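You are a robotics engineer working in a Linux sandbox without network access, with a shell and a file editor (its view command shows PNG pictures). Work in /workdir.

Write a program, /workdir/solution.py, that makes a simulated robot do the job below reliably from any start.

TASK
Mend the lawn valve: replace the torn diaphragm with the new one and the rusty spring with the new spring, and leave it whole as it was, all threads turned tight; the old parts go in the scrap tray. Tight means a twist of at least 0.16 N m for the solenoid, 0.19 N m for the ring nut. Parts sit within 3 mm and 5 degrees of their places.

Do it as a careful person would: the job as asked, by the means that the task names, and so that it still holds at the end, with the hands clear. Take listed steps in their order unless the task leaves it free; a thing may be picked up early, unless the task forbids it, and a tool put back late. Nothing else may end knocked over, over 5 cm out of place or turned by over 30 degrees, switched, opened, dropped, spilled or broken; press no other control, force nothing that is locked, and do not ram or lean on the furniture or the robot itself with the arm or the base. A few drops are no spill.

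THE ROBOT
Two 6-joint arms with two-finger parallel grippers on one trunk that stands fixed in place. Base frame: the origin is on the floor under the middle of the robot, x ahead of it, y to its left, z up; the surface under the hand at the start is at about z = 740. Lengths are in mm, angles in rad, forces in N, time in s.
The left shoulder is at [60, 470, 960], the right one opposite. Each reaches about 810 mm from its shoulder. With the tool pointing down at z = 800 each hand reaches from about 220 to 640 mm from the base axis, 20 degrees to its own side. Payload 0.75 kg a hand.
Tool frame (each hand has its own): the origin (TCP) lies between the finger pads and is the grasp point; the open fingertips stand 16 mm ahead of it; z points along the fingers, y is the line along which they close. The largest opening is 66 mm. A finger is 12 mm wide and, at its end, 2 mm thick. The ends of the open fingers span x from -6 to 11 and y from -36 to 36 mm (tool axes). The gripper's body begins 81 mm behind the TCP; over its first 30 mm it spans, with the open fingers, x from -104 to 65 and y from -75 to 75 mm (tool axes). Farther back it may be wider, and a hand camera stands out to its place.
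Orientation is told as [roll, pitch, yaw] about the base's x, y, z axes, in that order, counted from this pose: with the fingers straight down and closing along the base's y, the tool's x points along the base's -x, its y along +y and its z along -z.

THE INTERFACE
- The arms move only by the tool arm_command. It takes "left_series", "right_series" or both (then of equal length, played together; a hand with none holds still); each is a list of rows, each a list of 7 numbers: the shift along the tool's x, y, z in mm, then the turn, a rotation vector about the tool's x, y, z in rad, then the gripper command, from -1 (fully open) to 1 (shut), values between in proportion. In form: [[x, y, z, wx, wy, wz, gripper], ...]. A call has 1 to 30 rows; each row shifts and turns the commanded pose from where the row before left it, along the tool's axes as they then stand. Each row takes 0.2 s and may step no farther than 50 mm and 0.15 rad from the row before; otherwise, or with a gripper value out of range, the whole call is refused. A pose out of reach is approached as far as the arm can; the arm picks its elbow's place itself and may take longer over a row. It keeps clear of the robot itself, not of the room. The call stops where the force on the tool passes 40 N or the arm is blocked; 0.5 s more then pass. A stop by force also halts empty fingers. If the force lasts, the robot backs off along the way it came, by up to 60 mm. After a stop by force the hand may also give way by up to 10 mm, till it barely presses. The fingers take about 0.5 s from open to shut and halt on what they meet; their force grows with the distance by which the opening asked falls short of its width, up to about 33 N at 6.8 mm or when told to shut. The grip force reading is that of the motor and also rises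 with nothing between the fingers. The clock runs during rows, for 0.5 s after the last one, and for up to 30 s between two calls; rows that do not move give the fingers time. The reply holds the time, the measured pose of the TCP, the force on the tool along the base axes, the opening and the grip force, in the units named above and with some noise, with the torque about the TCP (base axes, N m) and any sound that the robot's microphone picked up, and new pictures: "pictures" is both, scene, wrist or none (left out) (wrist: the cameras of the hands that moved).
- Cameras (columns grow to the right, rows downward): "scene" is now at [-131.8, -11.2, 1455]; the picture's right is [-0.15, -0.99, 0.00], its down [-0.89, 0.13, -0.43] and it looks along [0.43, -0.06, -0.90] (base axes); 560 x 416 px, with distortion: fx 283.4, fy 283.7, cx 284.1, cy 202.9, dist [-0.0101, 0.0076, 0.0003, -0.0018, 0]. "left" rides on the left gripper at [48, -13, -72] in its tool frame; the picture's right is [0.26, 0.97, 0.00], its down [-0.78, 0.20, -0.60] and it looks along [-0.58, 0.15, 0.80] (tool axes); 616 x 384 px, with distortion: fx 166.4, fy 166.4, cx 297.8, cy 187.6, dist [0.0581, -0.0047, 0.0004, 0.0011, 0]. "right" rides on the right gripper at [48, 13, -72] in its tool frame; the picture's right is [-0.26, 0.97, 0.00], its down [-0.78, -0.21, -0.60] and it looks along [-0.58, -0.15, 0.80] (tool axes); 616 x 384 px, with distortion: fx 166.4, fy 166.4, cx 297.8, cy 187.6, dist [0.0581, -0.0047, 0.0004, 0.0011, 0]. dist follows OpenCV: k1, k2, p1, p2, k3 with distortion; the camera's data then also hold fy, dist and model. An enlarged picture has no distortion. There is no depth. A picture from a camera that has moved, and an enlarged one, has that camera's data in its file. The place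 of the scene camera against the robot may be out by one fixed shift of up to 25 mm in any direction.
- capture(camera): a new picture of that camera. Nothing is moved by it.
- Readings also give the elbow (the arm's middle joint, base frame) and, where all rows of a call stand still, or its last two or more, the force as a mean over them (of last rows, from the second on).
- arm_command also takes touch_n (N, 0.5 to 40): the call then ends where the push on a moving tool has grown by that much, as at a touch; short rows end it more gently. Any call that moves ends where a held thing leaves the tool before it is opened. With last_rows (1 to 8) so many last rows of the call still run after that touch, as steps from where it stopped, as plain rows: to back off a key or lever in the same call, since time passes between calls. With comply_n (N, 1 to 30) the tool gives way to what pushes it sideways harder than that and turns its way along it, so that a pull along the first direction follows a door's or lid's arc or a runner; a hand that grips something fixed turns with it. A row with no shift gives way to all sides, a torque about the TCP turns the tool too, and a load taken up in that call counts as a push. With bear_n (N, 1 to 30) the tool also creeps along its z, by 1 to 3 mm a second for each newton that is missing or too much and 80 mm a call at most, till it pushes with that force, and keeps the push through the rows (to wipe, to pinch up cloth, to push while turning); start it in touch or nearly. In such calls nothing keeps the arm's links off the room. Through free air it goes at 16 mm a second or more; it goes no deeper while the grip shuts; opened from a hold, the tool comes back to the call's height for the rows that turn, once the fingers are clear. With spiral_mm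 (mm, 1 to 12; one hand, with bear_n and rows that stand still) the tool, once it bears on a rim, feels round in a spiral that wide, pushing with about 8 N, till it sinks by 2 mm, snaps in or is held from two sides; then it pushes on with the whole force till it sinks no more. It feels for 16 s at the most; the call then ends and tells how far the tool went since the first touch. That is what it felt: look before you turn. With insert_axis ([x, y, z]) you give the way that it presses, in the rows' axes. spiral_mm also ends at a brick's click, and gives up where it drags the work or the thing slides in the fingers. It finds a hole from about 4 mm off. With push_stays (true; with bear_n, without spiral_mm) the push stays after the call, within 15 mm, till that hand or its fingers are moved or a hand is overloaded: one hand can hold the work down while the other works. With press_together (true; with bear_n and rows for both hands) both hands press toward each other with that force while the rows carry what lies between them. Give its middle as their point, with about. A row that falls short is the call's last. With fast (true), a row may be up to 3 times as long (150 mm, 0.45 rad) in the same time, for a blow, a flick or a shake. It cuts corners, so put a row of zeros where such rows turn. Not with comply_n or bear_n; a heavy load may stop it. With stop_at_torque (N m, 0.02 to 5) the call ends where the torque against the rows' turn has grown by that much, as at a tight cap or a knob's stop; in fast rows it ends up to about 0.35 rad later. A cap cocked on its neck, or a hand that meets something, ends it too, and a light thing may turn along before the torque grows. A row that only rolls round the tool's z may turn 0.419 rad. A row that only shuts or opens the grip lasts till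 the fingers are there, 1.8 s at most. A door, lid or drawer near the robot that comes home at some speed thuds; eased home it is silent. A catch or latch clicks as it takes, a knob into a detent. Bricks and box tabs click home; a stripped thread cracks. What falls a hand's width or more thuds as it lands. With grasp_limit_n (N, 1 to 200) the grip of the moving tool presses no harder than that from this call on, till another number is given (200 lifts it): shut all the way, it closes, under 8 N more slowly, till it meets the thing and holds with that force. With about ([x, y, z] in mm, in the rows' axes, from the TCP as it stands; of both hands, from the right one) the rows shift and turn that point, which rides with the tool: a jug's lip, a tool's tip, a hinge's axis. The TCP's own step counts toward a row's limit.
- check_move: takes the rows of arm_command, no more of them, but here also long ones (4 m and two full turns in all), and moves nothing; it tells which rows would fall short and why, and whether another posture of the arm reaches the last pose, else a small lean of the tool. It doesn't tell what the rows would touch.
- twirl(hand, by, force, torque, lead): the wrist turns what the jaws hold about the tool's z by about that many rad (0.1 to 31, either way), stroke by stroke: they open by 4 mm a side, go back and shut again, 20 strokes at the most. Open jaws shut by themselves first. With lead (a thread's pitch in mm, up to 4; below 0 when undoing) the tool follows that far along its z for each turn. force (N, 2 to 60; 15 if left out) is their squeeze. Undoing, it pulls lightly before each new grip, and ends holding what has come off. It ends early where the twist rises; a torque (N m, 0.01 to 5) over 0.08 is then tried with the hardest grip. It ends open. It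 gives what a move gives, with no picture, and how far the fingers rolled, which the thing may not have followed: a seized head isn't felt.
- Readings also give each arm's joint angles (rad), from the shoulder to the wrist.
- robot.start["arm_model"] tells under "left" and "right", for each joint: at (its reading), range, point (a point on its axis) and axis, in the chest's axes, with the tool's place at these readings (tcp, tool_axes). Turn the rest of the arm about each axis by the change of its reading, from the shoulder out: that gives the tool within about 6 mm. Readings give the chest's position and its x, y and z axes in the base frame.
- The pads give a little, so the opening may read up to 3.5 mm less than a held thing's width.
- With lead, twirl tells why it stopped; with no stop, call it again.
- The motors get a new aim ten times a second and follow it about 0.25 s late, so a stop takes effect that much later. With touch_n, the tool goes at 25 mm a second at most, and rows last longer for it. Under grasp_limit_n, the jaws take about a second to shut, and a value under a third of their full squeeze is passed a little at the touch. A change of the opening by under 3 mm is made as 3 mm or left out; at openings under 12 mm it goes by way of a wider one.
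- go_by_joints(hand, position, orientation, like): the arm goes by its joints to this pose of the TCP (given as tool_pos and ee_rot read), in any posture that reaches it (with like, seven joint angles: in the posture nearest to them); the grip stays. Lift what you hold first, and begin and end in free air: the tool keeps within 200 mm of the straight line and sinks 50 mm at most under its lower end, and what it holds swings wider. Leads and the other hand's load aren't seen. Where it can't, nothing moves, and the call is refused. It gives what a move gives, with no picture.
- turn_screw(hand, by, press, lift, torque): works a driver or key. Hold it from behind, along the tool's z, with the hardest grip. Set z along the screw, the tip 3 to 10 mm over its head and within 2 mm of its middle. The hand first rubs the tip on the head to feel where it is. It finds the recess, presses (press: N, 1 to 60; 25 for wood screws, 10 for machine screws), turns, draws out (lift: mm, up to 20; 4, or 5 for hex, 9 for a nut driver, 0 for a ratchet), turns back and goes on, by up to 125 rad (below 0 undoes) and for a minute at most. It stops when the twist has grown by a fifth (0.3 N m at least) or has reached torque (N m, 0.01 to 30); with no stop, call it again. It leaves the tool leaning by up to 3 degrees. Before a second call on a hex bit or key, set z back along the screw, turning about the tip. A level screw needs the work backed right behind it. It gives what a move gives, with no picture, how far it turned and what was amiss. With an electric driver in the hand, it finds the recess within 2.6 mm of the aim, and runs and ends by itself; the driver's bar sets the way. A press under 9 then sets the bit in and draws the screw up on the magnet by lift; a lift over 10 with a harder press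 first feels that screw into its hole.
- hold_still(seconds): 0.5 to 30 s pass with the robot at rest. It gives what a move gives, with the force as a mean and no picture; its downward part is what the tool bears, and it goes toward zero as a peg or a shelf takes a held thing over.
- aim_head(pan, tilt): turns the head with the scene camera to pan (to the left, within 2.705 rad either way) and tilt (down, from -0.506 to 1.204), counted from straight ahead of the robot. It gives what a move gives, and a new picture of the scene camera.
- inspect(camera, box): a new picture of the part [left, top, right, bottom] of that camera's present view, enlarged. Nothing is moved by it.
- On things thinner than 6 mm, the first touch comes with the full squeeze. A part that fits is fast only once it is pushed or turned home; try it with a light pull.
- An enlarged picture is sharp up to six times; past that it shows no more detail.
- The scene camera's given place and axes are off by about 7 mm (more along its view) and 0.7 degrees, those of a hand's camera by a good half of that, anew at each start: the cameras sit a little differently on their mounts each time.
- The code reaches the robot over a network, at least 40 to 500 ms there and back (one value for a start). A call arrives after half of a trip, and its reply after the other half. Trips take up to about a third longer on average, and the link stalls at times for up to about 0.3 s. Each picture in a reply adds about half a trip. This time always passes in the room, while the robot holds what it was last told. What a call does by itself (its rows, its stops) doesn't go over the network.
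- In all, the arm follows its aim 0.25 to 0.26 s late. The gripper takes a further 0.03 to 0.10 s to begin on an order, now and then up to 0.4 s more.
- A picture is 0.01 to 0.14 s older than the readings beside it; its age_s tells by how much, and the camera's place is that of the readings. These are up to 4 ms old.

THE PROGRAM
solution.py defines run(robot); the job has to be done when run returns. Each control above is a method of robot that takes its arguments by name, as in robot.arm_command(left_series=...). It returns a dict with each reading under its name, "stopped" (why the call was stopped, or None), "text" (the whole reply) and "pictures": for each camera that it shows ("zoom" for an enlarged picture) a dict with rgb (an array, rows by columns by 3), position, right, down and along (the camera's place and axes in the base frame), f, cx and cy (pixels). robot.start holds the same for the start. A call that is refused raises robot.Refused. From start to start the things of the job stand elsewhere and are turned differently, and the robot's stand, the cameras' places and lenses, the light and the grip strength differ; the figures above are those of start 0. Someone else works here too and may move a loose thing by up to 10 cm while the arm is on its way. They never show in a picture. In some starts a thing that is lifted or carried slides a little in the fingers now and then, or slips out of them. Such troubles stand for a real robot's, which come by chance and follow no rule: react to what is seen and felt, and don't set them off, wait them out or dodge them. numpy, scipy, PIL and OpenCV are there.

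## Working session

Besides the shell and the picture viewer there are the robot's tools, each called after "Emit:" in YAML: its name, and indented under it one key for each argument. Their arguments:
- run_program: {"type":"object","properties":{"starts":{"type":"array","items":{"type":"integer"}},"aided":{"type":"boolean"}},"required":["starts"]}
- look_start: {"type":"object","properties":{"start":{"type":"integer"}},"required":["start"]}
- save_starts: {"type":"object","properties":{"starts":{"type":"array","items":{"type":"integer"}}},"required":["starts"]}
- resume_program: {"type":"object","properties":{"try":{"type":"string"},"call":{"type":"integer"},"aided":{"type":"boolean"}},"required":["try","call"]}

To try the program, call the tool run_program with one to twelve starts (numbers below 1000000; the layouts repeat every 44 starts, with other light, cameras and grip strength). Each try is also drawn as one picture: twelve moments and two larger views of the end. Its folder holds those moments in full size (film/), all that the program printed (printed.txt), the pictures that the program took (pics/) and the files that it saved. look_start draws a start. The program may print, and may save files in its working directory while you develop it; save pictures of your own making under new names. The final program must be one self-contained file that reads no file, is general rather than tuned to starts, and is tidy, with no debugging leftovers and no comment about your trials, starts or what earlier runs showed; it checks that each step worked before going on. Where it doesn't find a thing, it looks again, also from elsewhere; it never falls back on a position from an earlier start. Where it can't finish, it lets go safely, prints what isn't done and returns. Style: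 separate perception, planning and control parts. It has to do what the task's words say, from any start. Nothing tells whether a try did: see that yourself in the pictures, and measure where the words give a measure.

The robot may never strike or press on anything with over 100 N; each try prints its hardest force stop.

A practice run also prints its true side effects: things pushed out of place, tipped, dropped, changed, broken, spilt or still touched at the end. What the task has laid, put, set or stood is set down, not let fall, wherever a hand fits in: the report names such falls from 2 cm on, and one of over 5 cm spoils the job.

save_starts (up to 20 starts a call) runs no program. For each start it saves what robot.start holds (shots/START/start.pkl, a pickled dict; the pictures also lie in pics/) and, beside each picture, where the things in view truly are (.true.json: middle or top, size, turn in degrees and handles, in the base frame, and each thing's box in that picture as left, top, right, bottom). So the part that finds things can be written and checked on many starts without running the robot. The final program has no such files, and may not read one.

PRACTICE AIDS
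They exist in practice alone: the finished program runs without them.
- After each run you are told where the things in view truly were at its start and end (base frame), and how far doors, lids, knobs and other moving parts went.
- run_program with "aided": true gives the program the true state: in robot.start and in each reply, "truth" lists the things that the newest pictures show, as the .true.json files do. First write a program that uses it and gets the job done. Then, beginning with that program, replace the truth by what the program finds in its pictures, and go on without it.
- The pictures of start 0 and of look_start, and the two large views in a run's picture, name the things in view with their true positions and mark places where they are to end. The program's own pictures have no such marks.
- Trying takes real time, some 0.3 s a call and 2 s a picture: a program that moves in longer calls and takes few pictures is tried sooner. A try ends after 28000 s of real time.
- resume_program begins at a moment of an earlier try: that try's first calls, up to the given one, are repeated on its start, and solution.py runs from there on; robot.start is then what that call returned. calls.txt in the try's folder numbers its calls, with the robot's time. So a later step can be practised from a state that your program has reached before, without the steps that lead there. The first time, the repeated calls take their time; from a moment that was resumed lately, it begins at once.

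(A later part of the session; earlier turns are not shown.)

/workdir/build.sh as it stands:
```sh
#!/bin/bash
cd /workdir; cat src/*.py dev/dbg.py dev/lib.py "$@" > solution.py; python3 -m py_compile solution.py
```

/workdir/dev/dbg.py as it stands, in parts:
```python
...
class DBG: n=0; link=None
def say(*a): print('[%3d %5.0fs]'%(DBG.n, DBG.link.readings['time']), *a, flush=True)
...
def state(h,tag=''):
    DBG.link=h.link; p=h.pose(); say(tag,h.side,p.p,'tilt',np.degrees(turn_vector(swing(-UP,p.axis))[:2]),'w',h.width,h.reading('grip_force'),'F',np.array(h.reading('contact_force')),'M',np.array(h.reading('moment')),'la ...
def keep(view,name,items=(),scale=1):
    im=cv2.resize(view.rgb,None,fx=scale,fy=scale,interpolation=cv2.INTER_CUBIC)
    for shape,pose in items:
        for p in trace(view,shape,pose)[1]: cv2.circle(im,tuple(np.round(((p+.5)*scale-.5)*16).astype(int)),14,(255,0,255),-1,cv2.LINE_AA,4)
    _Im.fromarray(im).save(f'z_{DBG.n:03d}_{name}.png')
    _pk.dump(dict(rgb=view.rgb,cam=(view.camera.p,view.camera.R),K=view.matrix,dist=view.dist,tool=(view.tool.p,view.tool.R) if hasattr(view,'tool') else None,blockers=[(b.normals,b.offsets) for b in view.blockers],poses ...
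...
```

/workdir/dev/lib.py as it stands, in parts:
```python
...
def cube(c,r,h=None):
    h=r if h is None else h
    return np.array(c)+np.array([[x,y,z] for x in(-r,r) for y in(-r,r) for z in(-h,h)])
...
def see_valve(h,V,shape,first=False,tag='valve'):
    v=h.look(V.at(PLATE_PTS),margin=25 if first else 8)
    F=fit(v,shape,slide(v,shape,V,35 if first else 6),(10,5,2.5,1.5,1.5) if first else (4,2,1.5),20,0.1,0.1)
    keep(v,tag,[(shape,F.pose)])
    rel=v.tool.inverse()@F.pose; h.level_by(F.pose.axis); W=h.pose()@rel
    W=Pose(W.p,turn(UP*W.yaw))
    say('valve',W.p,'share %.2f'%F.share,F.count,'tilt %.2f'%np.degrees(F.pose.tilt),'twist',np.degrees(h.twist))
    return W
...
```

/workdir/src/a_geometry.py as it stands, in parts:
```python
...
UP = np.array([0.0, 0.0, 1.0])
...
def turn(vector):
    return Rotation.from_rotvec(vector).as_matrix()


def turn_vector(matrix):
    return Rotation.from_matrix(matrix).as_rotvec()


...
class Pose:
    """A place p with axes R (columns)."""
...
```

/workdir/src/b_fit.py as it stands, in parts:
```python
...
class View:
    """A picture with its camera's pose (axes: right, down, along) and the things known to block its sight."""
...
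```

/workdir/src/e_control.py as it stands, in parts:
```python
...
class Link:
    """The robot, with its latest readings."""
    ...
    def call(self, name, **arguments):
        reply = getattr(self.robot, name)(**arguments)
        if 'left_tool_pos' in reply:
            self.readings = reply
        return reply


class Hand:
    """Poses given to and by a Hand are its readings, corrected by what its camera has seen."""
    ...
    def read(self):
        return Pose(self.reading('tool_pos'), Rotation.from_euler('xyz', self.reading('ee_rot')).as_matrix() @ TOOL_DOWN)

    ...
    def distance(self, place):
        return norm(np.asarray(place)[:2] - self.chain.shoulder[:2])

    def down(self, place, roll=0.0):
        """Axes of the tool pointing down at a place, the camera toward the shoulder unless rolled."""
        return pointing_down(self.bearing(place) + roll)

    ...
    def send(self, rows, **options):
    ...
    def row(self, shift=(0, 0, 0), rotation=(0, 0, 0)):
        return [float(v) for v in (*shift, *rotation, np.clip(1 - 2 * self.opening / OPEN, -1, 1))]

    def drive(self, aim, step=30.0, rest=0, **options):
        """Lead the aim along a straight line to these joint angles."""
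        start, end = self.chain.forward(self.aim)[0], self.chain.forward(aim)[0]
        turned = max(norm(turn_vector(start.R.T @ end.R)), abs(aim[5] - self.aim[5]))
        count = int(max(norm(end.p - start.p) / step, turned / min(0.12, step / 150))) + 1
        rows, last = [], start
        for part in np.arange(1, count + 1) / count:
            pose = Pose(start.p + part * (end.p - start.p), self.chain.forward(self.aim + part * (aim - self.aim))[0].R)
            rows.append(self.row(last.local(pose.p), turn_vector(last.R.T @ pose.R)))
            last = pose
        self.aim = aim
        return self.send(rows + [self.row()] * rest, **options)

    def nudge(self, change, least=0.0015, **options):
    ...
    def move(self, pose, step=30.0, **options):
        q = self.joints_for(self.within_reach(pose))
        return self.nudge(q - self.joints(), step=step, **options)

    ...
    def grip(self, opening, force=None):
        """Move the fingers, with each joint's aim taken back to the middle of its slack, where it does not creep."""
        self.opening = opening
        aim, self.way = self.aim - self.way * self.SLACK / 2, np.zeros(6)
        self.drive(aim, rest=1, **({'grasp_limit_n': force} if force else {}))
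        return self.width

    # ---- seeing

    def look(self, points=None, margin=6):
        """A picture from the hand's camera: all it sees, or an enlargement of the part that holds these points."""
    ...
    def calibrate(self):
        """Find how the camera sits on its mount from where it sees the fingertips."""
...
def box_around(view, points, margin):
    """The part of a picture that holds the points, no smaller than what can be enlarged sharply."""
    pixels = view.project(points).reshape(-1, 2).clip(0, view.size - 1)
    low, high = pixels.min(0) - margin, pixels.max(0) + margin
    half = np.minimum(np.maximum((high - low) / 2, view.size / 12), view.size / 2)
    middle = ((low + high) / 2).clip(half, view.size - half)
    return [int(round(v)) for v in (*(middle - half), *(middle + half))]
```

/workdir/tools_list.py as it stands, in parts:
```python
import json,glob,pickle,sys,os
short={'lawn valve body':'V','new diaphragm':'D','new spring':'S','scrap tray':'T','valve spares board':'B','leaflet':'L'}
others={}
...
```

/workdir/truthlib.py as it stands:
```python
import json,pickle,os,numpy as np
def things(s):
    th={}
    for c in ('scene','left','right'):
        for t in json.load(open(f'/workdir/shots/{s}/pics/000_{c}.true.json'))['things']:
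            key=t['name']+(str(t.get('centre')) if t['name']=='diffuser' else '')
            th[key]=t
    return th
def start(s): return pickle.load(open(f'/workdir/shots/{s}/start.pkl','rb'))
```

View /workdir/view/a.png

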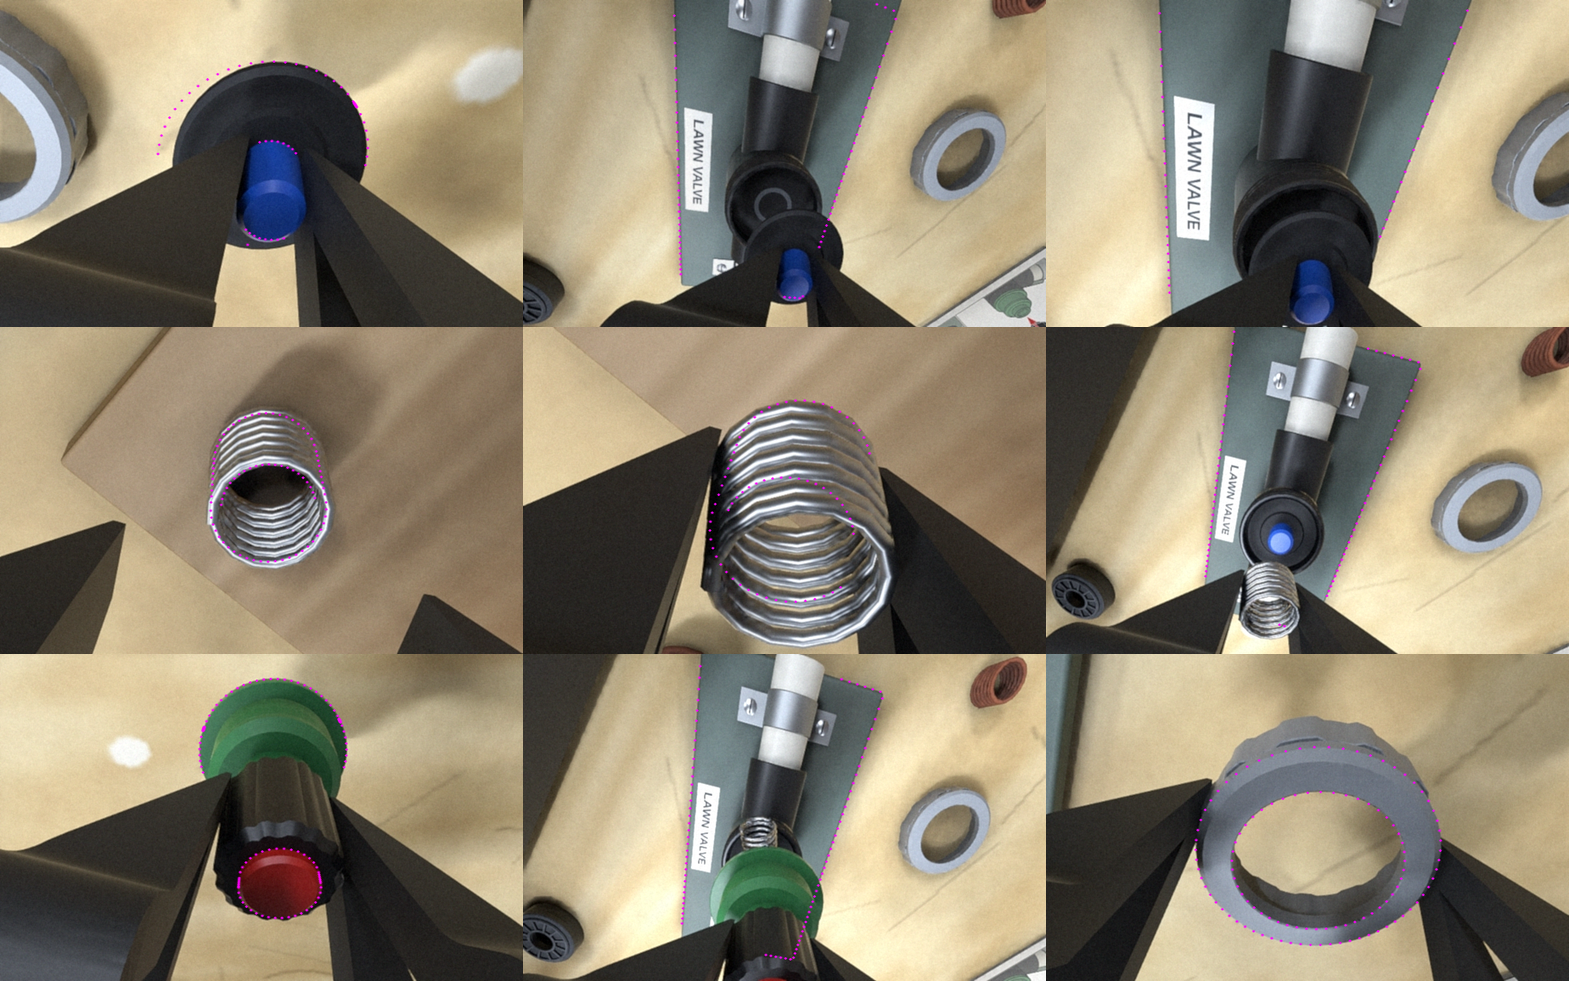

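```bash
cd /workdir
python3 - <<'EOF'
s=open('/workdir/src/e_control.py').read()
s=s.replace('''        self.opening = opening
        aim, self.way = self.aim - self.way * self.SLACK / 2, np.zeros(6)
        self.drive(aim, rest=1, **({'grasp_limit_n': force} if force else {}))
''','''        aim, self.way = self.aim - self.way * self.SLACK / 2, np.zeros(6)
        rows = self.rows_to(aim)
        self.opening = opening
        self.send(rows + [self.row()] * 2, **({'grasp_limit_n': force} if force else {}))
''')
s=s.replace('''    def drive(self, aim, step=30.0, rest=0, **options):
        """Lead the aim along a straight line to these joint angles."""
''','''    def rows_to(self, aim, step=30.0):
        """Rows that lead the aim along a straight line to these joint angles."""
''')
s=s.replace('''        return self.send(rows + [self.row()] * rest, **options)
''','''        return rows

    def drive(self, aim, step=30.0, **options):
        return self.send(self.rows_to(aim, step), **options)
''')
open('/workdir/src/e_control.py','w').write(s)
import numpy as np
from truthlib import *
for s in range(44):
    t=things(s); S=start(s)
    d=[np.hypot(t[k]['centre'][0]-60,t[k]['centre'][1]-470) for k in ('new diaphragm','new spring') if k in t]
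    if min(d)<270 or max(d)>540 or len(d)<2: print(s,np.round(d),[t[k]['centre'] for k in ('new diaphragm','new spring') if k in t])
P=np.array([start(s)['left_tool_pos']+start(s)['right_tool_pos']+start(s)['head pan, tilt'] for s in range(44)]); print(P.min(0),P.max(0))
EOF
cat > dev/e11.py <<'EOF'
def run(robot):
    link=Link(robot); DBG.link=link; hs={s:Hand(link,s) for s in ('left','right')}
    T={}
    def note(r):
        for t in r.get('truth',[]): T[t['name']+(str(t['centre']) if t['name']=='diffuser' else '')]=t
    note(robot.start)
    for h in hs.values():
        P=np.array([300,h.chain.shoulder[1],1000]); h.move(Pose(P,h.down(P)),step=45); state(h)
    r=link.call('aim_head',pan=0,tilt=0.95); note(r); sv=View(r['pictures']['scene']); keep(sv,'scene')
    for y in (-360,20,400):
        r=link.call('inspect',camera='scene',box=box_around(sv,cube([390,y,740],200,1)+np.array([[s*40,0,0] for s in (-1,-1,-1,-1,1,1,1,1)]),0)); note(r); keep(View(r['pictures']['zoom']),'tile')
    _pk.dump(T,open('truth.pkl','wb'))
    t=T['lawn valve body']; V0=Pose([*t['centre'][:2],740],turn(UP*np.radians(t['yaw'])))
    for side in ('right','left'):
        h=hs[side]; V=V0; d=h.distance(V.p); over=h.chain.shoulder+(V.p-h.chain.shoulder)*min(1,560/d); over[2]=960
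        h.move(Pose(over,h.down(over)),step=45); say('cal',side,h.calibrate(),h.mount.p,np.degrees(turn_vector(h.mount.R@h.nominal_mount.R.T)))
        V=see_valve(h,V,whole_valve,True,side+'_valve'); h.shift=V0.p-V.p; say('shift',h.shift,'dist',d)
        if side=='right':
            P=np.array(T['scrap']['top']); h.move(Pose(P+UP*200,h.down(P)),step=45); keep(h.look(),'tray')
        else:
            for name in ('new diaphragm','new spring'):
                P=np.array(T[name]['centre']); h.move(Pose(P+UP*190,h.down(P)),step=45); keep(h.look(cube(P,130,10),2),name[4:7]+'_far')
                h.move(Pose(P+UP*60,h.down(P))); state(h,str(P)); keep(h.look(cube(P,30,12),2),name[4:7]+'_near'); h.move(Pose(P+UP*200,h.down(P)),step=45)
        P=np.array([300,h.chain.shoulder[1],1000]); h.move(Pose(P,h.down(P)),step=45)
EOF
./build.sh dev/e11.py
```

```text
2 [248. 400.] [[308.0, 468.0, 750.0], [420.0, 295.0, 760.0]]
3 [206.] [[238.0, 366.0, 760.0]]
5 [244. 234.] [[304.0, 478.0, 755.0], [283.0, 398.0, 751.0]]
8 [227. 412.] [[242.0, 335.0, 758.0], [438.0, 305.0, 751.0]]
12 [245. 317.] [[274.0, 350.0, 755.0], [363.0, 376.0, 760.0]]
18 [229. 464.] [[241.0, 330.0, 755.0], [505.0, 338.0, 751.0]]
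20 [232. 329.] [[288.0, 427.0, 758.0], [379.0, 388.0, 751.0]]
31 [272. 221.] [[231.0, 259.0, 750.0], [262.0, 381.0, 751.0]]
32 [226. 371.] [[279.0, 413.0, 756.0], [388.0, 297.0, 751.0]]
33 [240. 352.] [[251.0, 325.0, 750.0], [300.0, 212.0, 751.0]]
37 [260. 452.] [[301.0, 373.0, 758.0], [512.0, 476.0, 751.0]]
40 [259. 386.] [[317.0, 504.0, 758.0], [446.0, 468.0, 751.0]]
42 [214. 344.] [[252.0, 375.0, 758.0], [317.0, 242.0, 760.0]]
[ 2.624e+02  8.670e+01  9.898e+02  2.733e+02 -2.739e+02  9.880e+02
 -3.700e-01  7.400e-01] [4.6820e+02 4.7220e+02 1.1217e+03 4.1420e+02 1.5200e+01 1.1119e+03
 3.0700e-01 1.1480e+00]
```

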